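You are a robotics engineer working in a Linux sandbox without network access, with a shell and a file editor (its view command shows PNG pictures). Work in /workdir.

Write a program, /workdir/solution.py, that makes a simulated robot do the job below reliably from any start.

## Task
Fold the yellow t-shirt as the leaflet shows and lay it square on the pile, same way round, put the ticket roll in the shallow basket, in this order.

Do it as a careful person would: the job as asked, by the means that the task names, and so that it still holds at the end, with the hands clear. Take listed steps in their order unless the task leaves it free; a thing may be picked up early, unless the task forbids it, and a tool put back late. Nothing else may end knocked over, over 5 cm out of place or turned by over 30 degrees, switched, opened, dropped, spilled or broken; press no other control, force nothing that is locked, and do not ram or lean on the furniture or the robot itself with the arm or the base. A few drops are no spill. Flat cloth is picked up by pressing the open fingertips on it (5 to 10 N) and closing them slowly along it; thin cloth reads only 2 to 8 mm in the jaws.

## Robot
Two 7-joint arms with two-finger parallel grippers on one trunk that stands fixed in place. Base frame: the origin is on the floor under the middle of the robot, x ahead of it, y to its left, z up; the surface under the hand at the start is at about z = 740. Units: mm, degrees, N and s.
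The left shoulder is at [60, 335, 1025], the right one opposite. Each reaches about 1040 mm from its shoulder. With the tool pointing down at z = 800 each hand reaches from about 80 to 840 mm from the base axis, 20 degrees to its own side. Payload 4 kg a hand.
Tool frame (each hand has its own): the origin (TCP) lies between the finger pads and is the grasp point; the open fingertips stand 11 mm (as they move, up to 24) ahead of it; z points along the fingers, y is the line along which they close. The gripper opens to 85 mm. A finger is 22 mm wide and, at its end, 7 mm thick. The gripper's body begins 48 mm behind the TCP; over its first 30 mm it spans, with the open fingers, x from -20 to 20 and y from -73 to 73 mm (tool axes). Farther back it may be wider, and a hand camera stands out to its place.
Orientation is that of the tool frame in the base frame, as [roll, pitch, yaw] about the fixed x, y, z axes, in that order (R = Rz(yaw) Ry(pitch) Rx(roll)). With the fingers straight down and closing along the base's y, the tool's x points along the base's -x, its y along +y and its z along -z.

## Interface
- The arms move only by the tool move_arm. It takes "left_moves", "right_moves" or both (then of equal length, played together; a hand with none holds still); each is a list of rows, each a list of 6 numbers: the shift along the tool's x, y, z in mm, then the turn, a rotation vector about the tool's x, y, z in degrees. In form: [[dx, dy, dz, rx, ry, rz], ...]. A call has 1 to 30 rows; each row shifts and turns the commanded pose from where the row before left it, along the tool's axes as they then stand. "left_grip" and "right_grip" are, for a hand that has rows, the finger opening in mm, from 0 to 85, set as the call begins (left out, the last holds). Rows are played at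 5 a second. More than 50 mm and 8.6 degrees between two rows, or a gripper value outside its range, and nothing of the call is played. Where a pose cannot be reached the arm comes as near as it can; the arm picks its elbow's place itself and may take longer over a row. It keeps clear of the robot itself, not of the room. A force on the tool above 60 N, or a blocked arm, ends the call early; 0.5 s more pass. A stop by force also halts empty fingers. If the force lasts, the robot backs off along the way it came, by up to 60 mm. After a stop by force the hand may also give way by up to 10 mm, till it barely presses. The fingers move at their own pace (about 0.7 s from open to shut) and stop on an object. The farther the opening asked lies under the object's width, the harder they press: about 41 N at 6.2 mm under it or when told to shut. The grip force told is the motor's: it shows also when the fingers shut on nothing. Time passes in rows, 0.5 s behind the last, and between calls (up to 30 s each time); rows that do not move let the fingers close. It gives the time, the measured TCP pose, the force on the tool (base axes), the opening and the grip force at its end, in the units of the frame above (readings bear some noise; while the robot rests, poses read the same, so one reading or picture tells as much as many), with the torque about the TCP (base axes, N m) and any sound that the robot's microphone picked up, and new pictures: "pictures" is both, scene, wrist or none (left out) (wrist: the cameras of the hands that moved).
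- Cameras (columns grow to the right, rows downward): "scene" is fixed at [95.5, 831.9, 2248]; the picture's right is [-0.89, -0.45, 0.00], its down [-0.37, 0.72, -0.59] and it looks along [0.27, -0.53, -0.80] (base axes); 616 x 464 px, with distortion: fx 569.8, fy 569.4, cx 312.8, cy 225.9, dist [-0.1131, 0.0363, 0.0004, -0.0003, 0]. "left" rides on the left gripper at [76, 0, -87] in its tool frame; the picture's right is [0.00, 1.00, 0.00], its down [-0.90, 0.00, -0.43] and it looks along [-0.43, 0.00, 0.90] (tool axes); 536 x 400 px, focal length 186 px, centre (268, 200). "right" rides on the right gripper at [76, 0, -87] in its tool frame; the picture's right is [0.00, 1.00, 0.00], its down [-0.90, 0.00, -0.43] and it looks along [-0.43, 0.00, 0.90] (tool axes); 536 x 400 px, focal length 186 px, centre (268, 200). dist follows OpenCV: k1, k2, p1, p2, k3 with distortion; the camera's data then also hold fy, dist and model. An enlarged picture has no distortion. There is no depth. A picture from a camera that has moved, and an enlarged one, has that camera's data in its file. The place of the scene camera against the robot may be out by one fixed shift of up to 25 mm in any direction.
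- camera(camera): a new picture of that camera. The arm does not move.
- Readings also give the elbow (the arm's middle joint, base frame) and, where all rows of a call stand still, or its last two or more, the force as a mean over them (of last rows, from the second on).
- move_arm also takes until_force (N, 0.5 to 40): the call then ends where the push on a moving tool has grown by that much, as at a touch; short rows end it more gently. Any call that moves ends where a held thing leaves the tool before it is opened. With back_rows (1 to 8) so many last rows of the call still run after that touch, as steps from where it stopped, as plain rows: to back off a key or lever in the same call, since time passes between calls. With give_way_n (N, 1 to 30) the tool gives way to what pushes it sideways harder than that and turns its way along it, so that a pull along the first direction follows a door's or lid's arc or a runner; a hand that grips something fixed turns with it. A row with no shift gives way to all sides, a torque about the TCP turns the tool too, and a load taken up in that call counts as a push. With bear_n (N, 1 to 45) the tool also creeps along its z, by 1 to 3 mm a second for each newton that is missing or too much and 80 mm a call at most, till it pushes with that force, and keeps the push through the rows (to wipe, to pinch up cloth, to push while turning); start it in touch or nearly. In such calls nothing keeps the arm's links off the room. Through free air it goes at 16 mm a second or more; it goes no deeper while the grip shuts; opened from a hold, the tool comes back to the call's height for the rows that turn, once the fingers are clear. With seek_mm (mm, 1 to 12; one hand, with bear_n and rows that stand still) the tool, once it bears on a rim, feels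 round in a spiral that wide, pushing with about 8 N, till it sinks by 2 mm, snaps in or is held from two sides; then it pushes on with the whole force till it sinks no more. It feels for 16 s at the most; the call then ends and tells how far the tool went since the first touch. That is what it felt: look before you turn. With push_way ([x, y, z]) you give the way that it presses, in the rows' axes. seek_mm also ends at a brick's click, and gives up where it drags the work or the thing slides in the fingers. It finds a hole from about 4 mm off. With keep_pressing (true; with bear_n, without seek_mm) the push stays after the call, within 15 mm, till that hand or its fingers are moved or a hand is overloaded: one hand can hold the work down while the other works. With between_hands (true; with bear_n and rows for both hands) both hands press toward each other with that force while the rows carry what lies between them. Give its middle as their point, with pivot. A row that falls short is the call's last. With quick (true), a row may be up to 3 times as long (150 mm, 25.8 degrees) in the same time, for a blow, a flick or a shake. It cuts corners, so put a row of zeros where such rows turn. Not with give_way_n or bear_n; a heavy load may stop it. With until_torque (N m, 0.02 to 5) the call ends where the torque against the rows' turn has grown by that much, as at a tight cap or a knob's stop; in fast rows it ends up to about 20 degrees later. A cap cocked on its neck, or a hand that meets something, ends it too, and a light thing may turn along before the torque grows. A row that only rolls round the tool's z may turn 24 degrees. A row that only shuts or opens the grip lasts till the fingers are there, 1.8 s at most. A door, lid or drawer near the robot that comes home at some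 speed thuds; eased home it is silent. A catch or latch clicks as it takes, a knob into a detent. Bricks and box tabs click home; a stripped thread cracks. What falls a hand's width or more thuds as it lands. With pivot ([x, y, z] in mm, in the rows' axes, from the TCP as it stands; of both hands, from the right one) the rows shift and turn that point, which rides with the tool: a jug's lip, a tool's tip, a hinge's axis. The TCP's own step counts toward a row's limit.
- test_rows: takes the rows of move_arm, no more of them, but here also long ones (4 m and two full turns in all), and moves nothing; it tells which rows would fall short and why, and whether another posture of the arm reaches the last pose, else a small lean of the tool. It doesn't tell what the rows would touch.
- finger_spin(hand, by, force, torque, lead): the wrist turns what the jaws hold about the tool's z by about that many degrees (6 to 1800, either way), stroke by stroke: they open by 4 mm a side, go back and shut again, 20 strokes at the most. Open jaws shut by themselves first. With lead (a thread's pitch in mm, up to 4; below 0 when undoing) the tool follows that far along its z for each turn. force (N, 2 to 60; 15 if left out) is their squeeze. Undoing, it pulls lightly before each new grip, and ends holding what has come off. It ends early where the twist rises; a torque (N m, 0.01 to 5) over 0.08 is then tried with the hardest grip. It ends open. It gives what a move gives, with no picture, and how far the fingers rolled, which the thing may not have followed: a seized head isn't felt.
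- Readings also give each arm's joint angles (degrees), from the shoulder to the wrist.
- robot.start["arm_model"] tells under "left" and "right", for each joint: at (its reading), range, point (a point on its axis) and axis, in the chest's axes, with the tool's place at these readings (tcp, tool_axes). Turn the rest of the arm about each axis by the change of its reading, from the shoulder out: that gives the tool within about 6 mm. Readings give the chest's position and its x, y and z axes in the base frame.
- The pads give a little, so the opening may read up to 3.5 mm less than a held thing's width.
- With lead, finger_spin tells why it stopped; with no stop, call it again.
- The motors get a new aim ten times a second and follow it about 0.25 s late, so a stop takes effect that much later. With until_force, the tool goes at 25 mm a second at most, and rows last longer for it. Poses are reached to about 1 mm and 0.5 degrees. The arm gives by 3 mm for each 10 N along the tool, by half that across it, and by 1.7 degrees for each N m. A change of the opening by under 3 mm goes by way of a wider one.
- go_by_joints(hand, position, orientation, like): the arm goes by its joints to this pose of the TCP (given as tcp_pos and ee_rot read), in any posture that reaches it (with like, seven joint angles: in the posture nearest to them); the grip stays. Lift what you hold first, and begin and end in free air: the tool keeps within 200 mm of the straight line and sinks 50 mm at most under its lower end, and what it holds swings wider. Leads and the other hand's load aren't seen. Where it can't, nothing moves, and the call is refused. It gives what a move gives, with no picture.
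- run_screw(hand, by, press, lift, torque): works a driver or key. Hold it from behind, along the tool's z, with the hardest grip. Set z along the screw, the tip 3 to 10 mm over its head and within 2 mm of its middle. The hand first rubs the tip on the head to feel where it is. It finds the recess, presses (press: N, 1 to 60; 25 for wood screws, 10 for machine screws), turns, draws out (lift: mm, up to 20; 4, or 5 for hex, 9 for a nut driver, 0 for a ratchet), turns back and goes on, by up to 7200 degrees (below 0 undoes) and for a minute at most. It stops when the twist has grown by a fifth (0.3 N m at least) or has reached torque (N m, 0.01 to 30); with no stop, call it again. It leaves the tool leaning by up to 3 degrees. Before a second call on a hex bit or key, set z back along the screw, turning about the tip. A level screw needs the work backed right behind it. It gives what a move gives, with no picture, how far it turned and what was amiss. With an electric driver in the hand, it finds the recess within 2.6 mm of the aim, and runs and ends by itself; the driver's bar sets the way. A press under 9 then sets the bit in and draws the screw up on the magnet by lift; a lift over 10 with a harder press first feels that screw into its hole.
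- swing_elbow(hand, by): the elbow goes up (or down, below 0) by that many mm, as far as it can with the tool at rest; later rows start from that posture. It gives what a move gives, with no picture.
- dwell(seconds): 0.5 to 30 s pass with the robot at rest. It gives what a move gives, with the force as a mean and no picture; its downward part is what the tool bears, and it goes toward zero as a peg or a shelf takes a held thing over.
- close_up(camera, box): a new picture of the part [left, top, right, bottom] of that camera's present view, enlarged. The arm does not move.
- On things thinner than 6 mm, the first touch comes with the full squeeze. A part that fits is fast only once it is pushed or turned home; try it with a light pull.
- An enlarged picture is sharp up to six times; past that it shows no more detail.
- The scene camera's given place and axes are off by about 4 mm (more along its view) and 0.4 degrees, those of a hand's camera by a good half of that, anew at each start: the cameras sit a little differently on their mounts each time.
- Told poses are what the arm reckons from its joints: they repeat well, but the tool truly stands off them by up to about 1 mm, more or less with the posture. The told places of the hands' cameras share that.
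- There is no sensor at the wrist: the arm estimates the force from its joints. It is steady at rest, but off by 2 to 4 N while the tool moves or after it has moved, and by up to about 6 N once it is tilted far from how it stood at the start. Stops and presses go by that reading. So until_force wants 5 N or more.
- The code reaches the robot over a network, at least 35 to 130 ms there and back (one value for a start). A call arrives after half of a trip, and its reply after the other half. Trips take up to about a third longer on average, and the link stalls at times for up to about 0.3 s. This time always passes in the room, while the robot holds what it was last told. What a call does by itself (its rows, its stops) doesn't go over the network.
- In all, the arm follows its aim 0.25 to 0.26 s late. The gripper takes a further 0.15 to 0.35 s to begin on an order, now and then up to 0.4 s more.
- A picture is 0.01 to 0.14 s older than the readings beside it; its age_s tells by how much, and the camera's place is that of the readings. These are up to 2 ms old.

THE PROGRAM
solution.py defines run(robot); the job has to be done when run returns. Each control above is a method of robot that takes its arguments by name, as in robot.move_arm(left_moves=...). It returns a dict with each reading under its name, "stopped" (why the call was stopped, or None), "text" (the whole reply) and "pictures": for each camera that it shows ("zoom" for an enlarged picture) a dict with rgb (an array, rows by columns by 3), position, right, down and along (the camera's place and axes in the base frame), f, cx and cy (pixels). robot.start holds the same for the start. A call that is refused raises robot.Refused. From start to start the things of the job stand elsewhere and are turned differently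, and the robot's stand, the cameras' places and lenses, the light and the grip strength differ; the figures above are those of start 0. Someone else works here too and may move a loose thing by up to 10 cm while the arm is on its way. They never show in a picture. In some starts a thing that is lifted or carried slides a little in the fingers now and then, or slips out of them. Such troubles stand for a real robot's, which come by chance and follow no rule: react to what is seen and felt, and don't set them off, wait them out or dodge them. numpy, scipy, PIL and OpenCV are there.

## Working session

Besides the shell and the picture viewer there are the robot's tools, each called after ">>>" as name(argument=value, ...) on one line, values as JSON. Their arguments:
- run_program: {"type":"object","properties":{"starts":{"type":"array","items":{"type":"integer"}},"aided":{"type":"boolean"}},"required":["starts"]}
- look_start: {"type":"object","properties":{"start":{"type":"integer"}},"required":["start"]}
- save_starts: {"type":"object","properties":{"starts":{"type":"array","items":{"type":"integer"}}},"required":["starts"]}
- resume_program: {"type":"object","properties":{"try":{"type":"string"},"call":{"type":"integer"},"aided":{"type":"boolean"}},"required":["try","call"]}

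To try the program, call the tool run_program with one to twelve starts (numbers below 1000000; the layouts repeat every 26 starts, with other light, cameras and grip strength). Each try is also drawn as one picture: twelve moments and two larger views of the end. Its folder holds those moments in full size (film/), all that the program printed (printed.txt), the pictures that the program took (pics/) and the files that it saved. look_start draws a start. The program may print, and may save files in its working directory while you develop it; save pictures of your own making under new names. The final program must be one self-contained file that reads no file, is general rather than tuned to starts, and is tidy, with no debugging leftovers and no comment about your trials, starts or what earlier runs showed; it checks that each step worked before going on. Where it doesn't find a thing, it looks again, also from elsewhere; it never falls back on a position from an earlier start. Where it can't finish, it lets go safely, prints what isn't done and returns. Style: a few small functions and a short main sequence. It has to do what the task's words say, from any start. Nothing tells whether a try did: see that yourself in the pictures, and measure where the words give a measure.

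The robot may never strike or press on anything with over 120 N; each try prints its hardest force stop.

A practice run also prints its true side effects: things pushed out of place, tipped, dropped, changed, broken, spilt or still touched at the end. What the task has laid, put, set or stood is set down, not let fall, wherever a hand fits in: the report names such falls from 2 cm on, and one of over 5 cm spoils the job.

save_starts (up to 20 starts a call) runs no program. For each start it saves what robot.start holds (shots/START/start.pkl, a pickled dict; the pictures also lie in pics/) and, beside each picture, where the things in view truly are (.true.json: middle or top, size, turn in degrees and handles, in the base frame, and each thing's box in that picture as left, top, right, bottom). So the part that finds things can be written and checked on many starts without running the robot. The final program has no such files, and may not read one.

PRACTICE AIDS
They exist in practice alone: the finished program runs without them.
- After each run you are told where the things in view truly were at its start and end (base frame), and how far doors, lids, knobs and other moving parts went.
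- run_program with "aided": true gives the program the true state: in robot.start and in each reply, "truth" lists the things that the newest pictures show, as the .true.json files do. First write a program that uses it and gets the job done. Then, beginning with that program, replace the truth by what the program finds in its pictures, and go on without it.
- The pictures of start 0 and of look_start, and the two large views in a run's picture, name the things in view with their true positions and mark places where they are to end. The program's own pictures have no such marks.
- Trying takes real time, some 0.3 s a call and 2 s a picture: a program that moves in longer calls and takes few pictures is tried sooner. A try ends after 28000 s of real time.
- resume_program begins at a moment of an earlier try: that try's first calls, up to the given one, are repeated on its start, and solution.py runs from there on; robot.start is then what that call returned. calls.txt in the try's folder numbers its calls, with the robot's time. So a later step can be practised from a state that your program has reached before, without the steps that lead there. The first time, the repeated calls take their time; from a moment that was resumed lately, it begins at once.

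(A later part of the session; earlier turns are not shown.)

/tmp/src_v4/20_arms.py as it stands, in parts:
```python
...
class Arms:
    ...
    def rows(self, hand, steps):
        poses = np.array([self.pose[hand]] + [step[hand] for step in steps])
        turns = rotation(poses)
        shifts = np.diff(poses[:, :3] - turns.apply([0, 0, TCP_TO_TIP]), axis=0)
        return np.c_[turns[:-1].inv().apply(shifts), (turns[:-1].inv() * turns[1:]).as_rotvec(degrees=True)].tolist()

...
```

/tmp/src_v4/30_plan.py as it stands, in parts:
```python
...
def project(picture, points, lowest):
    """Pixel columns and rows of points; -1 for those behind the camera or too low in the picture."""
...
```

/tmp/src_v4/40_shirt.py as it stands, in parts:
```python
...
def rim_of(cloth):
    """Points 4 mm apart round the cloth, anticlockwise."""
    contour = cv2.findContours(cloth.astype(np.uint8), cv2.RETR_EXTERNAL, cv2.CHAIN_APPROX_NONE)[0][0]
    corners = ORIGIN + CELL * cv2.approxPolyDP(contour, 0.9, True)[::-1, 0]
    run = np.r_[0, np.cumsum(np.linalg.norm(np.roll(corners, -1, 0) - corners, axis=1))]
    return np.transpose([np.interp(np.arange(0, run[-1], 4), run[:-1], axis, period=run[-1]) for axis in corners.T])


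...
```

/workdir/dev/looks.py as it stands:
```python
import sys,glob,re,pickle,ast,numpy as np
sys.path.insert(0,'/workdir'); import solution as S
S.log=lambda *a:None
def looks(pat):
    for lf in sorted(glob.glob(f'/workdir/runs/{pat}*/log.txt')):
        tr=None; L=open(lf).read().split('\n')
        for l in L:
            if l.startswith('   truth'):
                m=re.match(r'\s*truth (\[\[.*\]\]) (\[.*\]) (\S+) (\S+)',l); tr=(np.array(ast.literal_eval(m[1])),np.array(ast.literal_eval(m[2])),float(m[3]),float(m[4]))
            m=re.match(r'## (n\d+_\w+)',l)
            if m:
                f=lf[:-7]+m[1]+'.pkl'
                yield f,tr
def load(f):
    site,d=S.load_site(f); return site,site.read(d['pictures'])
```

>>> run_program(starts=[0,12,15,5,9,21], aided=true)

```text
start 0: the program ran to its end; ended at 255 s after 119 calls; force stops 1, the hardest at 76 N; side effects: prize tee on the floor; picture: runs/020_start0/film.png
truly, at the start (base frame, mm): yellow t-shirt middle [469.0, 145.0, 782.0], its own corners (two of the hem, then the upper outer ends) [[444.0, 116.0, 746.0], [467.0, 170.0, 745.0], [464.0, 233.0, 745.0], [504.0, 85.0, 745.0]], the middle of its top edge [469.0, 191.0, 796.0], 18% lying open; ticket roll middle [785.0, -459.0, 755.0], turned 9.0 degrees; folded yellow t-shirt middle [451.0, -505.0, 771.0], turned -74.0 degrees; shallow basket middle [460.0, 148.0, 770.0], turned -102.0 degrees; folded yellow t-shirt middle [460.0, -493.0, 750.0], turned -76.0 degrees; raffle lollipop carton middle [780.0, 225.0, 890.0], turned -92.0 degrees; mint chew carton middle [780.0, -747.0, 890.0], turned -93.0 degrees
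truly, at the end (base frame, mm): yellow t-shirt middle [247.0, -62.0, 46.0], its own corners (two of the hem, then the upper outer ends) [[290.0, 19.0, 5.0], [206.0, -43.0, 48.0], [141.0, -89.0, 51.0], [272.0, -78.0, 1.0]], the middle of its top edge [189.0, -154.0, 14.0], 18% lying open; shirt basket top [460.0, 148.0, 744.0], turned -102.0 degrees; folded yellow t-shirt middle [452.0, -504.0, 771.0], turned -74.0 degrees; shallow basket middle [460.0, 148.0, 770.0], turned -102.0 degrees; folded yellow t-shirt middle [461.0, -493.0, 750.0], turned -76.0 degrees; leaflet middle [750.0, -125.0, 873.0], turned -100.0 degrees

start 12: the program ran to its end; ended at 299 s after 141 calls; force stops 0; side effects: prize tee is still touched; picture: runs/020_start12/film.png
truly, at the start (base frame, mm): yellow t-shirt middle [635.0, 157.0, 782.0], its own corners (two of the hem, then the upper outer ends) [[640.0, 118.0, 746.0], [615.0, 172.0, 745.0], [567.0, 212.0, 745.0], [704.0, 141.0, 745.0]], the middle of its top edge [602.0, 188.0, 796.0], 18% lying open; ticket roll middle [779.0, -462.0, 755.0], turned 144.0 degrees; shallow basket middle [627.0, 152.0, 770.0], turned -55.0 degrees
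truly, at the end (base frame, mm): yellow t-shirt middle [468.0, -261.0, 756.0], its own corners (two of the hem, then the upper outer ends) [[550.0, -262.0, 742.0], [508.0, -348.0, 742.0], [564.0, -376.0, 741.0], [441.0, -26.0, 759.0]], the middle of its top edge [512.0, -214.0, 752.0], 30% lying open; ticket roll middle [779.0, -462.0, 755.0], turned 144.0 degrees; shirt basket top [627.0, 152.0, 744.0], turned -55.0 degrees; shallow basket middle [627.0, 152.0, 770.0], turned -55.0 degrees; folded yellow t-shirt middle [585.0, -627.0, 750.0], turned -76.0 degrees; folded yellow t-shirt middle [575.0, -638.0, 771.0], turned -73.0 degrees

start 15: the program ran to its end; ended at 279 s after 135 calls; force stops 1, the hardest at 66 N; side effects: prize tee on the floor; picture: runs/020_start15/film.png
truly, at the start (base frame, mm): yellow t-shirt middle [407.0, 732.0, 782.0], its own corners (two of the hem, then the upper outer ends) [[380.0, 704.0, 746.0], [407.0, 756.0, 745.0], [408.0, 819.0, 745.0], [439.0, 669.0, 745.0]], the middle of its top edge [411.0, 777.0, 796.0], 18% lying open; ticket roll middle [719.0, -46.0, 755.0], turned 128.0 degrees; mint chew carton middle [730.0, -197.0, 890.0], turned -93.0 degrees; shallow basket middle [399.0, 735.0, 770.0], turned -106.0 degrees; mint chew carton middle [730.0, -197.0, 790.0], turned -89.0 degrees; leaflet middle [738.0, 383.0, 873.0], turned -95.0 degrees; raffle lollipop carton middle [730.0, 775.0, 890.0], turned -92.0 degrees
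truly, at the end (base frame, mm): yellow t-shirt middle [180.0, 390.0, 21.0], its own corners (two of the hem, then the upper outer ends) [[263.0, 396.0, 2.0], [175.0, 499.0, 5.0], [116.0, 374.0, 11.0], [238.0, 330.0, 1.0]], the middle of its top edge [140.0, 323.0, 7.0], 29% lying open; ticket roll middle [719.0, -46.0, 755.0], turned 128.0 degrees; shirt basket top [399.0, 735.0, 744.0], turned -106.0 degrees; folded yellow t-shirt middle [394.0, -100.0, 771.0], turned -82.0 degrees; leaflet middle [738.0, 383.0, 873.0], turned -95.0 degrees; folded yellow t-shirt middle [405.0, -90.0, 750.0], turned -84.0 degrees; mint chew carton middle [730.0, -197.0, 890.0], turned -93.0 degrees
Not done: the shirt is not folded on the pile and the ticket roll is not in the basket (the shirt did not come out neatly folded).

start 5: the program ran to its end; ended at 223 s after 106 calls; force stops 0; side effects: prize tee is still touched; picture: runs/020_start5/film.png
truly, at the start (base frame, mm): yellow t-shirt middle [531.0, 88.0, 782.0], its own corners (two of the hem, then the upper outer ends) [[498.0, 68.0, 746.0], [537.0, 112.0, 745.0], [554.0, 172.0, 745.0], [545.0, 19.0, 745.0]], the middle of its top edge [546.0, 131.0, 796.0], 18% lying open; ticket roll middle [743.0, -547.0, 755.0], turned 85.0 degrees; shallow basket middle [523.0, 93.0, 770.0], turned -121.0 degrees; raffle lollipop carton middle [830.0, 175.0, 890.0], turned -92.0 degrees; raffle lollipop carton middle [830.0, 175.0, 790.0], turned -88.0 degrees; raffle lollipop carton middle [950.0, 175.0, 890.0], turned -92.0 degrees
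truly, at the end (base frame, mm): yellow t-shirt middle [660.0, -276.0, 1082.0], its own corners (two of the hem, then the upper outer ends) [[693.0, -48.0, 1178.0], [693.0, -248.0, 1011.0], [676.0, -399.0, 1126.0], [634.0, -153.0, 896.0]], the middle of its top edge [637.0, -391.0, 970.0], 18% lying open; ticket roll middle [743.0, -547.0, 755.0], turned 85.0 degrees; shirt basket top [523.0, 93.0, 744.0], turned -121.0 degrees; raffle lollipop carton middle [830.0, 175.0, 890.0], turned -92.0 degrees; folded yellow t-shirt middle [541.0, -553.0, 771.0], turned -60.0 degrees

start 9: the program ran to its end; ended at 254 s after 122 calls; force stops 0; side effects: prize tee is still touched; picture: runs/020_start9/film.png
truly, at the start (base frame, mm): yellow t-shirt middle [469.0, 105.0, 782.0], its own corners (two of the hem, then the upper outer ends) [[446.0, 74.0, 746.0], [464.0, 130.0, 745.0], [454.0, 192.0, 745.0], [510.0, 49.0, 745.0]], the middle of its top edge [464.0, 151.0, 796.0], 17% lying open; ticket roll middle [563.0, -680.0, 755.0], turned -155.0 degrees; shallow basket middle [459.0, 107.0, 770.0], turned -97.0 degrees; folded yellow t-shirt middle [458.0, -502.0, 771.0], turned -102.0 degrees; folded yellow t-shirt middle [468.0, -504.0, 750.0], turned -104.0 degrees; raffle lollipop carton middle [780.0, 225.0, 890.0], turned -92.0 degrees; leaflet middle [845.0, -208.0, 873.0], turned -100.0 degrees
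truly, at the end (base frame, mm): yellow t-shirt middle [325.0, -216.0, 748.0], its own corners (two of the hem, then the upper outer ends) [[464.0, -193.0, 757.0], [378.0, -60.0, 750.0], [453.0, -190.0, 741.0], [311.0, -328.0, 785.0]], the middle of its top edge [343.0, -361.0, 749.0], 37% lying open; ticket roll middle [563.0, -680.0, 755.0], turned -155.0 degrees; shirt basket top [459.0, 107.0, 744.0], turned -97.0 degrees; folded yellow t-shirt middle [458.0, -502.0, 771.0], turned -102.0 degrees; folded yellow t-shirt middle [468.0, -504.0, 750.0], turned -104.0 degrees; shallow basket middle [459.0, 107.0, 770.0], turned -97.0 degrees; leaflet middle [845.0, -208.0, 873.0], turned -100.0 degrees

start 21: the program ran to its end; ended at 238 s after 103 calls; force stops 0; side effects: prize tee is still touched; picture: runs/020_start21/film.png
truly, at the start (base frame, mm): yellow t-shirt middle [463.0, 470.0, 782.0], its own corners (two of the hem, then the upper outer ends) [[463.0, 431.0, 746.0], [445.0, 487.0, 745.0], [402.0, 533.0, 745.0], [529.0, 446.0, 745.0]], the middle of its top edge [434.0, 504.0, 796.0], 18% lying open; ticket roll middle [634.0, -263.0, 755.0], turned 66.0 degrees; shallow basket middle [454.0, 466.0, 770.0], turned -62.0 degrees; raffle lollipop carton middle [780.0, 525.0, 890.0], turned -92.0 degrees; raffle lollipop carton middle [780.0, 525.0, 790.0], turned -88.0 degrees; raffle lollipop carton middle [900.0, 525.0, 890.0], turned -92.0 degrees; leaflet middle [768.0, 114.0, 873.0], turned -88.0 degrees
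truly, at the end (base frame, mm): yellow t-shirt middle [321.0, 20.0, 737.0], its own corners (two of the hem, then the upper outer ends) [[362.0, 71.0, 746.0], [265.0, 139.0, 752.0], [506.0, 127.0, 748.0], [308.0, -116.0, 759.0]], the middle of its top edge [416.0, -106.0, 742.0], 48% lying open; ticket roll middle [634.0, -263.0, 755.0], turned 66.0 degrees; shirt basket top [454.0, 466.0, 744.0], turned -62.0 degrees; folded yellow t-shirt middle [452.0, -296.0, 750.0], turned -86.0 degrees; folded yellow t-shirt middle [440.0, -304.0, 771.0], turned -83.0 degrees; shallow basket middle [454.0, 466.0, 770.0], turned -62.0 degrees
```

```bash
cd /workdir && ./sm 020; cat dev/mm.py dev/tv.py
```

```text
== start0
n029_spread hem: inf,None
!! MISHAP the hands were stopped on their way to the cloth
n052_spread hem 42.6
!! MISHAP the shirt does not lie free on the table
!! MISHAP the fingers did not get hold of the cloth
!! MISHAP the shirt does not lie free on the table
!! MISHAP the fingers did not get hold of the cloth
== start12
n030_spread hem 33.3
n071_spread hem 6.5,fit: 9.2,[374,-206,0.6]
open 3556 0.0 [-17.2 -16.8]
n081_side fit: -2.3,[374,-199,0.1]
n091_box box: [612,-210,-1. ],[408,192],bulge: 11,dent: 14
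slid [9.2 -0.2] pull 21.8
n105_box box: [517,-203,5.5],[207,197 ],bulge: 9,dent: 12
n117_pile pile: [572,-638,198 ],[219,179],overhang: 18,printed: 188,None,at: [2.9,14.3],ext: [-128,-108,87.3,105,-104,-84.6,81.3,1
n132_spread hem 67.1
== start15
n031_spread hem 40.9
!! MISHAP the hands were stopped on their way to the cloth
n053_spread hem 36.7
!! MISHAP the shirt does not lie free on the table
!! MISHAP the fingers did not get hold of the cloth
!! MISHAP the shirt does not lie free on the table
!! MISHAP the fingers did not get hold of the cloth
!! MISHAP the shirt does not lie free on the table
!! MISHAP the fingers did not get hold of the cloth
!! MISHAP the shirt does not lie free on the table
== start21
n028_spread hem 39.7
== start5
n031_spread hem 42.4
== start9
n030_spread hem 39.0
n078_spread hem 11.0,fit: 13.2,[279,-143,-19.2]
n090_spread up hem 18.3,fit: 12.8,[271,-174,-12. ]
n102_spread up hem 23.9,fit: 14.9,[270,-179,-10.8]
!! MISHAP the shirt does not lie flat
n105_spread up hem 23.8
"""mm.py run_number [cols] [w] [glob]: montage of note pictures of all starts of a run"""
import sys,glob,cv2,numpy as np,os
cols=int(sys.argv[2]) if len(sys.argv)>2 else 6; w=int(sys.argv[3]) if len(sys.argv)>3 else 300; h=w*52//66; pat=sys.argv[4] if len(sys.argv)>4 else 'n*.png'
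ims=[]
for d in sorted(glob.glob(f'/workdir/runs/{sys.argv[1]}*')):
    for f in sorted(glob.glob(d+'/'+pat)):
        a=cv2.imread(f); k=min(w/a.shape[1],h/a.shape[0]); a=cv2.resize(a,None,fx=k,fy=k,interpolation=cv2.INTER_AREA)[:h,:w]
        b=np.zeros((h,w,3),'u1'); b[:a.shape[0],:a.shape[1]]=a; b[:,-2:]=0; b[-2:]=0
        cv2.putText(b,d.split('start')[-1]+':'+os.path.basename(f)[1:-4],(3,14),0,.5,(0,0,255),1); ims.append(b)
while len(ims)%cols: ims.append(ims[0]*0)
cv2.imwrite('/workdir/pics/m.png',np.vstack([np.hstack(ims[i:i+cols]) for i in range(0,len(ims),cols)])); print(len(ims))
"""tv.py cols W run start:call ...: plan views with the true corners (hem red, sleeves blue, neck white)"""
import sys; sys.path.insert(0,'/workdir/dev')
from looks import *
import cv2,os
os.chdir('/tmp'); cols,W=int(sys.argv[1]),int(sys.argv[2]); ims=[]
L=list(looks(sys.argv[3]))
for key in sys.argv[4:]:
    s,n=key.split(':')
    for f,tr in L:
        if f'start{s}/' in f and (f'/n{n}' in f):
            site,seen=load(f); pics=pickle.load(open(f,'rb'))['pictures']; R=int(os.environ.get('R',240))
            pts=S.GRID[seen.cloth]; c=(pts.min(0)+pts.max(0))/2; k=W/(2*R)
            a,b=np.meshgrid(R-np.arange(W)/k,R-np.arange(W)/k,indexing='ij'); P=np.dstack([a+c[0],b+c[1],np.full(a.shape,744)])
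            p=pics[int(os.environ.get('V',0))%len(pics)]; u,v=S.project(p,P,9); im=cv2.remap(np.ascontiguousarray(p['rgb'][...,::-1]),u,v,1)
            q=lambda p:(int((R-(p[1]-c[1]))*k),int((R-(p[0]-c[0]))*k))
            if tr is not None:
                for i,p in enumerate([*tr[0],tr[1]]): cv2.circle(im,q(p),4,[(0,0,255),(0,0,255),(255,0,0),(255,0,0),(255,255,255)][i],-1)
            if os.environ.get('RIM'): cv2.polylines(im,[np.array([q(p) for p in S.rim_of(seen.cloth)])],True,(0,0,0),1)
            if seen.hem.amiss<99:
                for p in seen.hem.corners.values(): cv2.circle(im,q(p),7,(0,200,0),1)
            cv2.putText(im,f'{s}:{os.path.basename(f)[1:4]} {seen.hem.amiss:.0f}',(2,13),0,.5,(0,0,255),1); ims.append(im)
while len(ims)%cols: ims.append(ims[0]*0)
cv2.imwrite('/workdir/pics/m.png',np.vstack([np.hstack(ims[i:i+cols]) for i in range(0,len(ims),cols)]))
```

```bash
cd /workdir && python3 dev/mm.py 020 10 200
```

```text
50
```

View /workdir/pics/m.png

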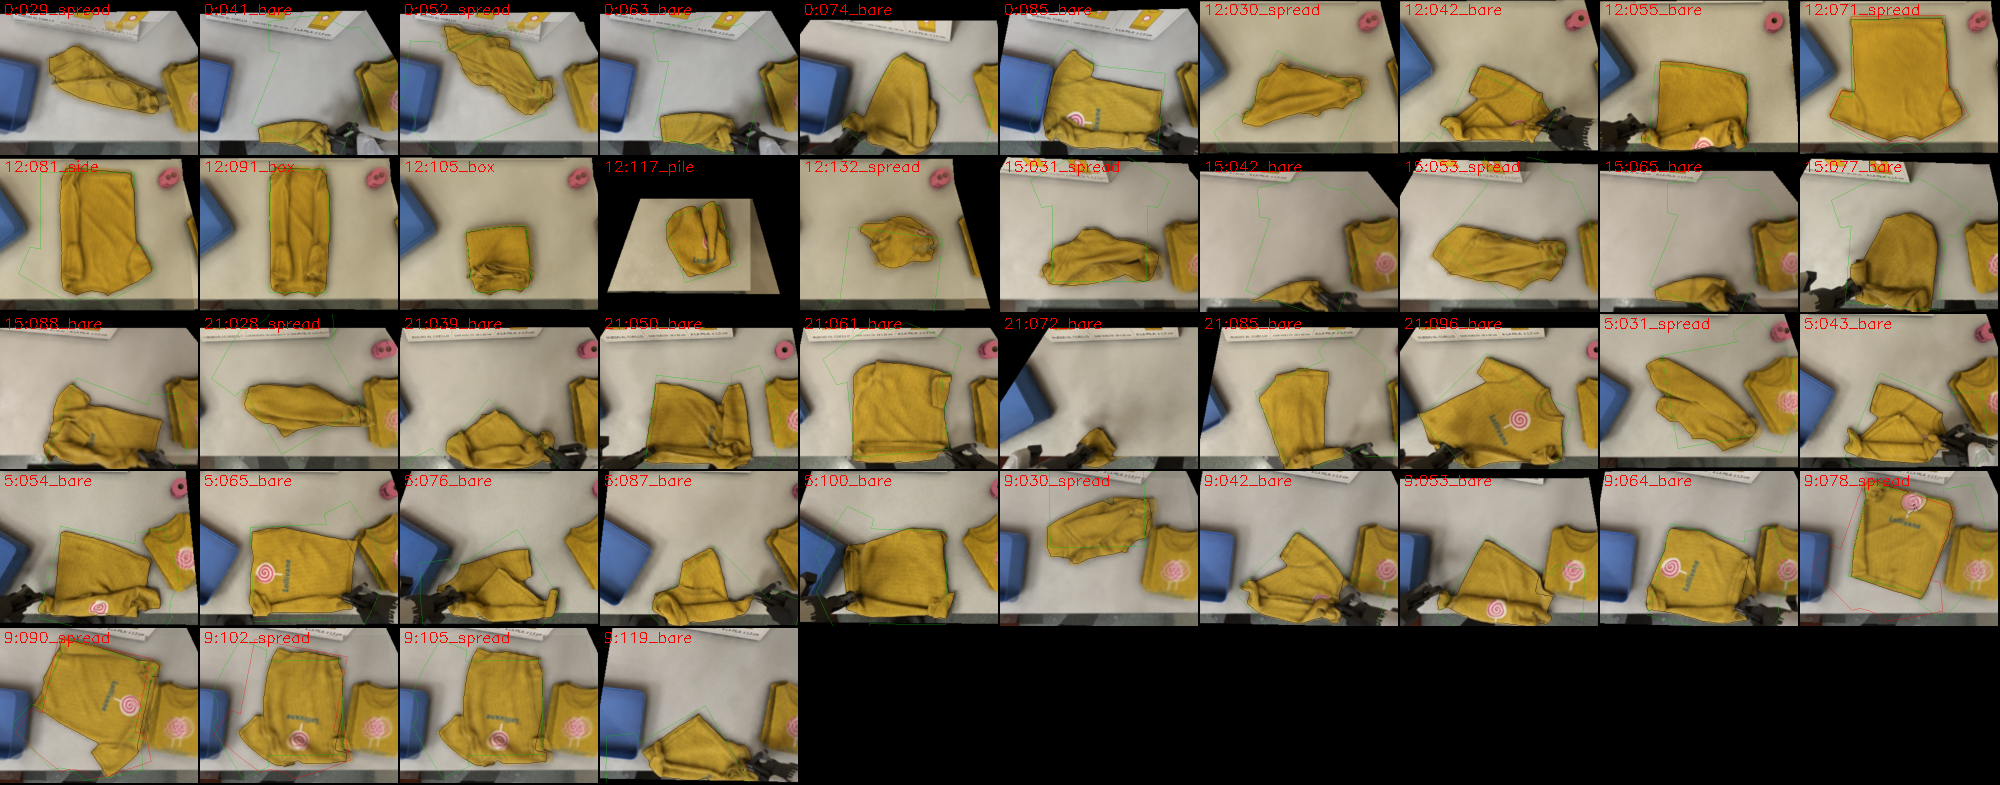

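```bash
cd /workdir && R=270 python3 dev/tv.py 7 280 020 0:074 0:085 12:042 12:055 15:077 15:088 21:039 21:050 21:061 21:072 21:085 21:096 5:043 5:054 5:065 5:076 5:087 5:100 9:042 9:053 9:064 9:078 9:090 9:102 9:119 0:041 0:063 15:042
```

```text
(no output)
```

View /workdir/pics/m.png

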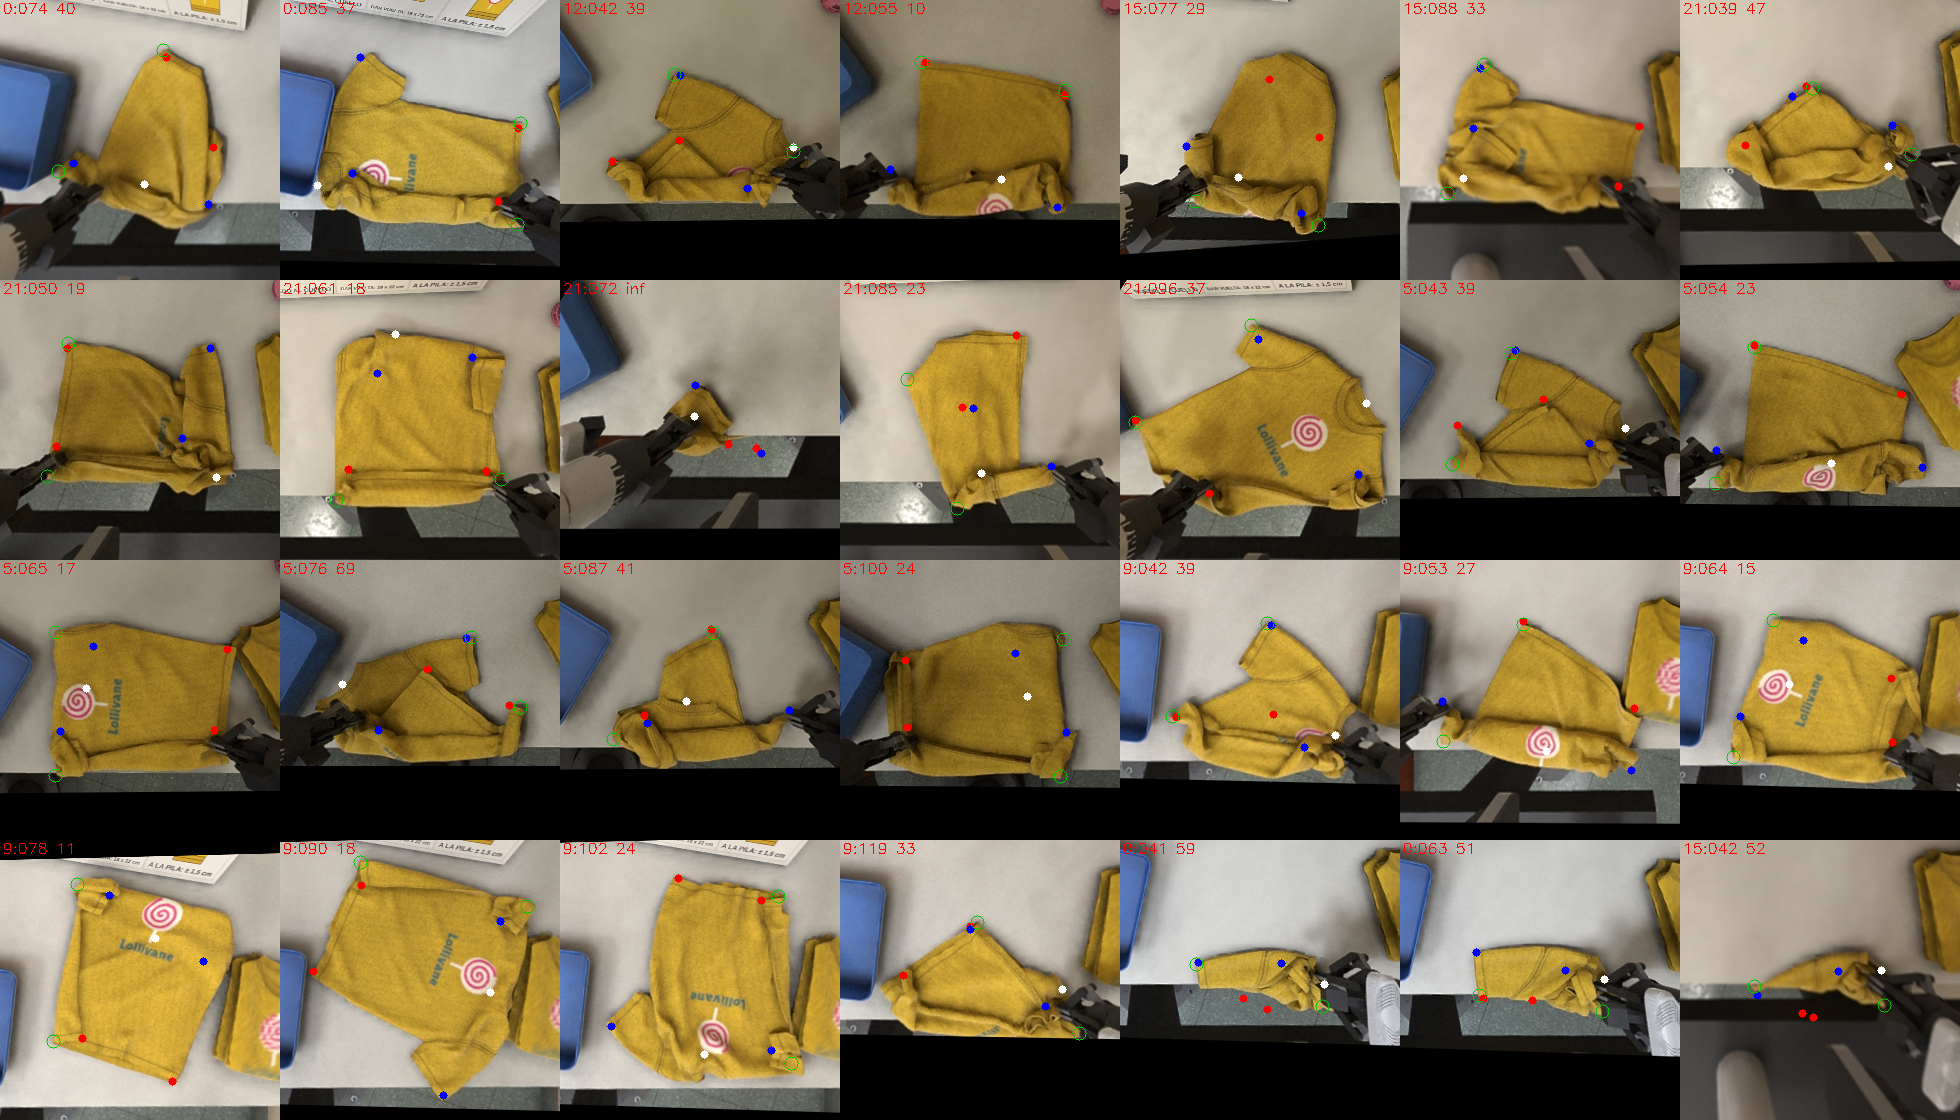

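```bash
cd /workdir && ./lg 020_start0 29 45 200; echo ...; ./lg 020_start0 84 100 200; grep -h span runs/020*/log.txt | awk '{printf "%d ", $3}'
```

```text
30 [548|57.2] pinch>press l[554 -41 786][57 3 5] F[2 -1 0] w36.9 r[399 -372 784][60 0 0] F[0 -1 1] w36.5 
 truth [[567,-20,748],[498,-142,768],[447,-340,767],[488,-52,741]] [488,-272,784] 0.32 798.0
31 [612|58.9] pinch>press l[554 -42 766][56 3 5] F[1 -2 4] w36.9 r[402 -373 769][60 1 0] F[1 -3 17] w36.1 
 truth [[569,-18,745],[498,-142,768],[449,-344,765],[488,-52,741]] [479,-269,790] 0.32 798.0
32 [635|59.7] pinch>press l[555 -42 766][56 3 5] F[0 0 7] w36.9 r[402 -373 769][60 1 0] F[1 -2 14] w35.7 
33 [831|65.5] pinch>grip l[555 -43 767][56 4 5] F[2 0 7] w4.6 r[402 -373 771][60 1 0] F[0 -2 19] w7.6 
 truth [[571,-13,746],[499,-142,767],[448,-344,767],[488,-51,741]] [479,-271,788] 0.31 798.0
34 [884|67] hold_up>carry l[567 -31 894][57 0 -9] F[2 -1 0] w4.6 r[413 -365 893][60 0 9] F[1 0 0] w6.8 
 truth [[583,-7,866],[503,-134,843],[461,-330,861],[457,-53,741]] [483,-244,848] 0.28 898.0
35 [974|70] sweep>carry l[552 15 1184][77 6 -9] F[1 -1 0] w4.6 r[527 -352 1183][81 0 9]  w6.5 
 truth [[561,43,1156],[528,-101,1128],[562,-302,1149],[529,-123,879]] [469,-267,1065] 0.23 1181.0
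36 [1067|73.5] lay_lowest_far>hold_up l[557 71 1183][77 4 -9] F[0 -4 0] w4.6 r[523 -408 1183][81 2 9] F[-1 4 1] w5.3 stopped in row 14 (right hand):  changed by as much as was asked; the commanded pos
 truth [[565,98,1154],[575,-140,1013],[556,-351,1170],[543,-120,929]] [481,-331,1060] 0.18 1185.0
## span 472.39479720028777
37 [1162|78] sweep>carry l[320 0 777][78 0 -9] F[2 0 1] w4.6 r[306 -302 775][81 -12 9] F[-1 -1 5] w5.3 
 truth [[326,27,748],[393,-129,755],[337,-251,764],[457,-132,743]] [283,-326,742] 0.32 793.0
38 [1183|79.7] release>grip l[321 1 777][78 0 -9] F[2 0 0] w36.5 
 truth [[318,24,745],[392,-128,755],[337,-251,764],[457,-132,743]] [283,-326,742] 0.32 793.0
39 [1204|81] bare_the_hem>release l[308 5 877][78 0 -9] F[2 -1 -1] w36.5 
 truth [[255,-35,522],[334,-99,757],[335,-248,765],[419,-105,750]] [285,-326,742] 0.27 785.0
40 [1256|83.8] look>stand l[467 14 1150][0 -3 -3] F[2 1 0] w84.7 
 truth [[263,-173,440],[240,-217,646],[328,-244,767],[331,-84,751]] [288,-326,745] 0.18 785.0
 truth [[262,-171,440],[240,-216,646],[328,-244,767],[331,-84,751]] [288,-326,745] 0.18 785.0
## n041_bare area 19312.0 {'hem': ((58.896),([685.8,-361.7,158.1]))}
42 [1332|87.1] pinch>press l[356 -241 903][24 -30 -19] F[0 2 4] w37.6 stopped in row 12 (left hand):  passed its limit at 76 N (the readings are from after the stop) (hand on the other arm); the comma
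 truth [[262,-181,428],[238,-226,632],[320,-251,768],[317,-89,751]] [279,-329,744] 0.17 784.0
!! MISHAP the hands were stopped on their way to the cloth
43 [1361|88.1] release>grip l[356 -241 903][24 -30 -18] F[1 3 4] w37.2 
 truth [[264,-177,428],[240,-226,631],[320,-252,768],[317,-89,751]] [279,-329,743] 0.17 784.0
44 [1390|89.4] lower>release l[358 -231 994][24 -30 -18] F[2 -1 0] w36.1 
 truth [[264,-178,428],[240,-226,631],[320,-251,768],[317,-89,751]] [279,-329,743] 0.17 784.0
45 [1463|92.6] stand_aside>stand l[440 320 1118][0 0 1] F[1 -2 2] w85.1 
...
84 [2868|189.5] look>stand l[469 13 1149][1 -3 -3] F[2 0 -1] w85.1 
## n085_bare area 88704.0 {'hem': ((36.751),([402.7,80.3,-96.1]))}
86 [2904|193.2] pinch>press l[577 -58 786][-11 0 0] F[1 -1 0] w36.1 
87 [2914|194.3] pinch>press l[577 -58 766][-11 0 0] F[2 0 3] w36.1 
 truth [[303,-307,749],[444,-346,742],[584,-41,741],[357,-26,745]] [336,44,744] 0.61 792.0
88 [2924|195.1] pinch>press l[578 -58 765][-11 0 0] F[2 0 6] w36.1 
89 [2989|200.9] pinch>grip l[577 -60 766][-11 0 0] F[0 -1 7] w4.2 
 truth [[303,-307,749],[444,-346,742],[581,-59,741],[357,-26,745]] [338,44,746] 0.6 792.0
90 [3004|202.3] hold_up>carry l[595 -55 896][-11 1 -9] F[1 0 -1] w4.2 r[324 -300 894][-72 0 8] F[-1 0 0] w4.6 
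 truth [[326,-302,868],[472,-329,742],[600,-58,870],[424,-41,745]] [406,32,742] 0.49 888.0
91 [3032|204.7] sweep>carry l[553 13 1186][34 6 -9] F[1 -1 -1] w4.2 r[528 -350 1184][-27 0 9] F[0 -1 -1] w4.2 
 truth [[535,-350,1158],[571,-242,927],[558,12,1161],[506,-157,894]] [520,-72,927] 0.19 1179.0
92 [3075|208.9] lay_lowest_far>hold_up l[560 94 1185][34 3 -9] F[3 -4 2] w4.6 r[521 -431 1185][-27 3 9] F[0 4 1] w4.6 
 truth [[529,-430,1159],[545,-225,1003],[563,94,1159],[429,-224,950]] [526,-73,970] 0.2 1177.0
## span 520.0
93 [3123|213.8] sweep>carry l[325 -2 776][34 0 -9] F[1 0 0] w4.2 r[307 -304 775][-27 -12 9] F[0 0 1] w4.2 
 truth [[308,-304,748],[334,-208,753],[328,-3,750],[400,-304,744]] [375,-59,742] 0.35 768.0
94 [3152|215.4] release>grip r[306 -305 776][-27 -12 9]  w36.5 
 truth [[286,183,337],[204,78,462],[328,-3,750],[348,54,442]] [293,-51,680] 0.16 775.0
95 [3165|216.6] bare_the_hem>release r[298 -309 874][-27 -12 8] F[2 0 -1] w36.1 
 truth [[275,22,292],[208,-33,449],[328,-3,750],[259,-72,425]] [271,-75,691] 0.09 774.0
96 [3181|218.9] look>stand r[467 -332 1149][0 -6 0]  w85.1 
 truth [[283,-3,291],[206,-39,450],[328,-3,751],[271,-73,425]] [274,-76,691] 0.08 774.0
 truth [[278,-1,290],[206,-43,451],[328,-3,751],[280,-73,425]] [277,-76,691] 0.08 774.0
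!! MISHAP the shirt does not lie free on the table
98 [3206|220.7] release>grip l[325 -3 779][34 0 -9] F[2 0 0] w36.1 
 truth [[290,19,5],[206,-43,48],[141,-89,51],[272,-78,1]] [189,-154,14] 0.18 125.0
99 [3214|222.1] lower>release l[310 2 879][34 0 -9]  w36.1 
100 [3232|225.4] stand_aside>stand l[436 322 1115][1 0 0] F[2 -1 1] w85.1 
472 438 246 401 520 446 383 288 342 463 460 243 413 470 407 297 314 458 198 425 484 461 379 351 386 391 354 400 419 384 353 273 288 287 511 
```

```bash
cd /workdir && ./lg 020_start0 14 28 150; for s in 5 9 12 15 21; do echo == $s; grep -A1 -m2 'trail>carry' runs/020_start$s/log.txt | head -2 | sed 's/  */ /g' | cut -c1-140; done; ls runs/020_start0/pics | head -30; cat start0/pics/000_scene.json | head -30; ls shots | head -30; cat shots/0/pics/*left*true.json | head -c 1500
```

```text
14 [36|22.4] locate>stand l[398 147 1054][0 0 0] F[3 -1 0] w85.1 
## site [461.8 143.5 77.5] [447.7 -504.5 197.4] [216.4 179.1] None 286.0 [650.4 -108.8 -10.8] spread [202. -144.5 -4. ]
16 [63|27.9] pinch>press l[463 224 793][-84 0 0] F[2 -1 1] w45.2 
17 [79|28.9] pinch>press l[463 225 771][-84 0 0] F[2 0 3] w45.6 
 truth [[443,116,746],[467,170,745],[463,233,745],[504,85,745]] [472,196,788] 0.18 864.0
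18 [98|29.9] pinch>press l[463 225 771][-85 0 0] F[1 0 5] w45.6 
 truth [[443,116,746],[467,170,745],[463,233,745],[504,84,745]] [473,196,787] 0.18 864.0
19 [116|30.7] pinch>press l[463 225 770][-84 0 0] F[0 2 8] w46.0 
 truth [[444,116,746],[467,170,745],[463,233,745],[504,84,745]] [473,196,787] 0.18 864.0
20 [181|33.5] pinch>grip l[464 224 773][-85 0 0] F[0 -1 14] w6.8 
 truth [[445,116,746],[468,170,745],[462,233,751],[506,84,745]] [477,198,787] 0.17 862.0
21 [375|40.7] trail>carry l[487 -226 890][-115 0 -9] F[0 1 2] w6.5 
 truth [[578,-17,744],[510,-112,768],[491,-221,867],[503,-35,741]] [532,-215,780] 0.23 901.0
22 [431|42.5] trail>carry l[431 -341 779][-115 0 -15] F[1 -1 1] w6.5 
 truth [[567,-20,748],[500,-142,767],[435,-338,756],[488,-52,741]] [487,-269,789] 0.3 802.0
23 [462|43.5] release>grip l[431 -341 781][-115 0 -15] F[1 0 0] w45.2 
 truth [[567,-20,748],[498,-142,768],[434,-331,758],[488,-52,741]] [483,-270,788] 0.31 798.0
24 [497|44.8] trail>release l[413 -342 881][-115 0 -15] F[2 0 1] w45.2 
 truth [[567,-20,748],[498,-142,768],[441,-336,772],[488,-52,741]] [490,-272,782] 0.31 802.0
25 [515|49.5] locate>stand l[398 142 1054][0 0 0] F[1 0 1] w85.1 
## site [461.8 143.5 77.5] [447.7 -504.5 197.4] [216.4 179.1] None 286.0 [650.4 -108.8 -10.8] spread [202. -144.5 -4. ]
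27 [524|53.4] look>stand l[466 12 1150][0 -3 -3] F[1 0 1] w85.1 r[467 -329 1149][0 -6 0] F[0 0 1] w85.1 
## n029_spread area 41964.0 {'hem': (inf,None)}
== 5
23 [359|41.0] take_from_basket>trail>carry l[ 508 -299 888][ 65 3 -18] F[-1 1 0] w6.5 
 truth [[659, -99, 741], [568, -261, 741], [512, -303, 863], [546, -98, 748]] [467.0, -258.0, 787.0] 0.28 904.0
== 9
22 [289|36.4] take_from_basket>trail>carry l[ 567 -262 888][-65 6 -18] F[-1 1 0] w7.1 
 truth [[483, -109, 742], [505, -189, 765], [566, -263, 861], [449, -168, 750]] [519.0, -337.0, 769.0] 0.26 906.0
== 12
22 [388|46.1] take_from_basket>trail>carry l[ 553 -231 923][-85 9 -15] F[ 0 -1 2] w5.6 
 truth [[505, -16, 742], [595, -108, 782], [557, -233, 892], [536, -78, 741]] [471.0, -263.0, 782.0] 0.24 932.0
== 15
23 [414|45.5] take_from_basket>trail>carry l[393 256 954][-90 0 -9] F[-1 2 1] w4.8 
 truth [[365, 434, 742], [452, 301, 744], [394, 255, 924], [332, 403, 741]] [372.0, 313.0, 815.0] 0.22 961.0
== 21
20 [436|39.7] take_from_basket>trail>carry l[435 9 921][-90 0 -9] F[0 0 2] w7.9 
 truth [[471, 214, 745], [501, 59, 741], [435, 11, 894], [409, 131, 741]] [464.0, -50.0, 822.0] 0.27 932.0
000_left.json
000_left.png
000_right.json
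000_right.png
000_scene.json
000_scene.png
004_left.json
004_left.png
006_right.json
006_right.png
008_zoom.json
008_zoom.png
011_right.json
011_right.png
013_right.json
013_right.png
014_right.json
014_right.png
018_zoom.json
018_zoom.png
033_zoom.json
033_zoom.png
035_zoom.json
035_zoom.png
036_zoom.json
036_zoom.png
052_zoom.json
052_zoom.png
066_zoom.json
066_zoom.png
{"position": [95.5, 831.9, 2248.0], "right": [-0.8911, -0.4539, 0.0], "down": [-0.3652, 0.717, -0.5938], "along": [0.2695, -0.5291, -0.8046], "f": 569.8, "cx": 312.8, "cy": 225.9, "fy": 569.4, "dist": [-0.1131, 0.0363, 0.0004, -0.0003, 0], "model": "radial", "age_s": 0.119}0
1
10
11
12
13
14
15
16
17
18
19
2
20
21
22
23
24
25
3
4
5
6
7
8
9
{"time_s": 0.0, "things": [{"name": "yellow t-shirt", "centre": [469.0, 145.0, 782.0], "corners": [[377.0, 191.0, 746.0], [431.0, 55.0, 761.0], [557.0, 114.0, 805.0], [478.0, 245.0, 752.0]], "top_z": 867.0, "own_corners": [[444.0, 116.0, 746.0], [467.0, 170.0, 745.0], [464.0, 233.0, 745.0], [504.0, 85.0, 745.0]], "lies_open": 0.18, "neck": [469.0, 191.0, 796.0], "box": [214, 120, 303, 219]}, {"name": "ticket roll", "centre": [785.0, -459.0, 755.0], "size": [54.0, 51.0, 30.0], "yaw": 9.0, "tilt": 0, "foot_top_z": [740.0, 770.0], "box": [41, 261, 56, 277]}, {"name": "folded yellow t-shirt", "centre": [451.0, -505.0, 771.0], "size": [189.0, 229.0, 21.0], "yaw": -74.0, "tilt": 0, "foot_top_z": [761.0, 782.0], "box": [0, 167, 20, 200]}, {"name": "shallow basket", "centre": [460.0, 148.0, 770.0], "size": [236.0, 206.0, 60.0], "yaw": -102.0, "tilt": 0, "foot_top_z": [740.0, 800.0], "box": [195, 102, 327, 222]}, {"name": "folded yellow t-shirt", "centre": [460.0, -493.0, 750.0], "size": [189.0, 229.0, 21.0], "yaw": -76.0, "tilt": 0, "foot_top_z": [738.0, 762.0], "box": [0, 149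, 35, 203]}, {"name": "raffle lollipop carton", "centre": [780.0, 225.0, 890.0], "size": [150.0, 100.0, 100.0], "yaw": -92.0, "tilt": 0, "foot_top_z": [840.0, 940.0], "box": [258, 282, 334, 331]}, {"name": "mint chew carton", "centre": [780.0, -747.0, 890.0], "size": [150.0, 100.0, 100.0], "yaw": -93.0, "tilt": 0, "foot_top_z": [840.0, 940.0]}]}
```

```bash
cd /workdir && cat dev/looks.py; cat > dev/st.py <<'E'
import sys; sys.path.insert(0,'/workdir/dev')
from looks import *
import cv2,os
from scipy.ndimage import gaussian_filter1d as gf
os.chdir('/tmp'); rows=[]
for run in sys.argv[1:]:
  for f,tr in looks(run):
    if tr is None or not('bare' in f or 'spread' in f): continue
    try: site,seen=load(f)
    except Exception as e: continue
    pics=pickle.load(open(f,'rb'))['pictures']; rim=S.rim_of(seen.cloth)
    i=[np.argmin(np.linalg.norm(rim-np.array(c[:2]),axis=1)) for c in tr[0][:2]]
    d=[np.linalg.norm(rim[k]-np.array(c[:2])) for k,c in zip(i,tr[0][:2])]
    if max(d)>22: continue
    if (i[1]-i[0])%len(rim)>len(rim)/2: i=i[::-1]
    n=(i[1]-i[0])%len(rim)
    if not 55<n<90: continue
    path=np.roll(rim,-i[0],0)[3:n-2]; path=gf(path,1.5,axis=0,mode='nearest'); t=np.gradient(path,axis=0); t/=np.linalg.norm(t,axis=1)[:,None]; nrm=t[:,::-1]*[-1,1]
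    path=cv2.resize(path,(2,280)); nrm=cv2.resize(nrm,(2,280))
    P=path[None]+np.arange(-10,40,1.)[:,None,None]*nrm[None]
    p=pics[0]; u,v=S.project(p,np.dstack([P,np.full(P.shape[:2],744)]),9); im=cv2.remap(np.ascontiguousarray(p['rgb'][...,::-1]),u,v,1)
    cv2.putText(im,f.split('runs/')[1].replace('_start',' ')[:12]+f' f{p["f"]:.0f}',(2,48),0,.35,(0,0,255),1); rows.append(im)
print(len(rows)); rows=rows[-60:]
while len(rows)%5: rows.append(rows[0]*0)
cv2.imwrite('/workdir/pics/m.png',np.vstack([np.hstack(rows[i:i+5]) for i in range(0,len(rows),5)]))
E
python3 dev/st.py 009 010 011 012 013 019 020; ls runs | tr '\n' ' ' | cut -c1-900
```

```text
import sys,glob,re,pickle,ast,numpy as np
sys.path.insert(0,'/workdir'); import solution as S
S.log=lambda *a:None
def looks(pat):
    for lf in sorted(glob.glob(f'/workdir/runs/{pat}*/log.txt')):
        tr=None; L=open(lf).read().split('\n')
        for l in L:
            if l.startswith('   truth'):
                m=re.match(r'\s*truth (\[\[.*\]\]) (\[.*\]) (\S+) (\S+)',l); tr=(np.array(ast.literal_eval(m[1])),np.array(ast.literal_eval(m[2])),float(m[3]),float(m[4]))
            m=re.match(r'## (n\d+_\w+)',l)
            if m:
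                f=lf[:-7]+m[1]+'.pkl'
                yield f,tr
def load(f):
    site,d=S.load_site(f); return site,site.read(d['pictures'])
001_start0 004_start1 005_start1 005_start27 005_start53 005_start79 006_start53 007_start53 008_start0 008_start12 008_start15 008_start17 008_start18 008_start19 008_start2 008_start21 008_start5 008_start6 008_start8 008_start9 009_start53 010_start0 010_start1 010_start19 010_start5 010_start6 010_start8 011_start0 011_start1 011_start19 011_start5 011_start6 011_start8 012_start19 013_start19 014_start19 015_start19 016_start19 017_start19 018_start19 019_start0 019_start1 019_start12 019_start15 019_start18 019_start5 020_start0 020_start12 020_start15 020_start21 020_start5 020_start9 Traceback (most recent call last):
  File "/workdir/dev/st.py", line 7, in <module>
    for f,tr in looks(run):
                ~~~~~^^^^^
  File "/workdir/dev/looks.py", line 9, in looks
    m=re.match(r'\s*truth (\[\[.*\]\]) (\[.*\]) (\S+) (\S+)',l); tr=(np.array(ast.literal_eval(m[1])),np.array(ast.literal_eval(m[2])),float(m[3]),float(m[4]))
                                                                                               ~^^^
TypeError: 'NoneType' object is not subscriptable
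```

View /workdir/pics/m.png

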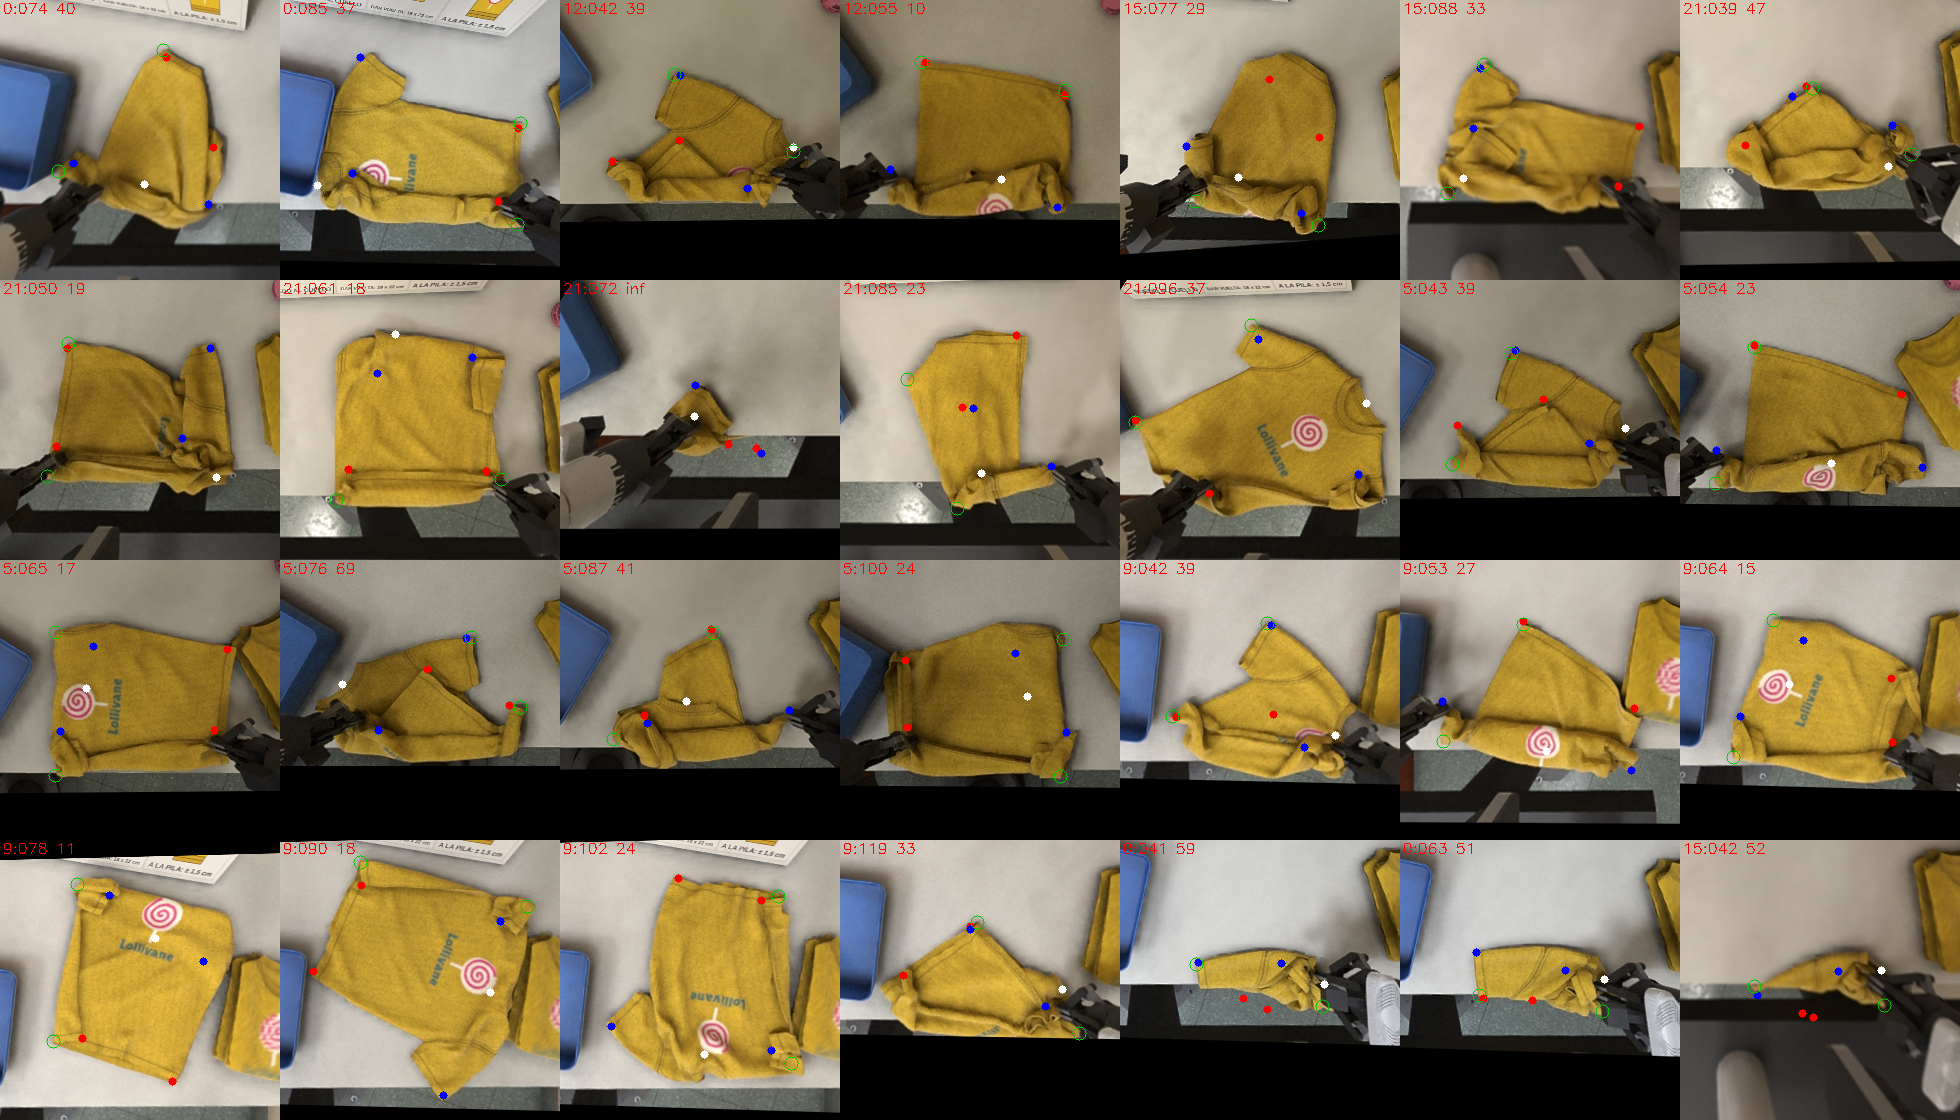

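```bash
cd /workdir && python3 dev/st.py 010 011 019 020 && echo ok
```

```text
51
ok
```

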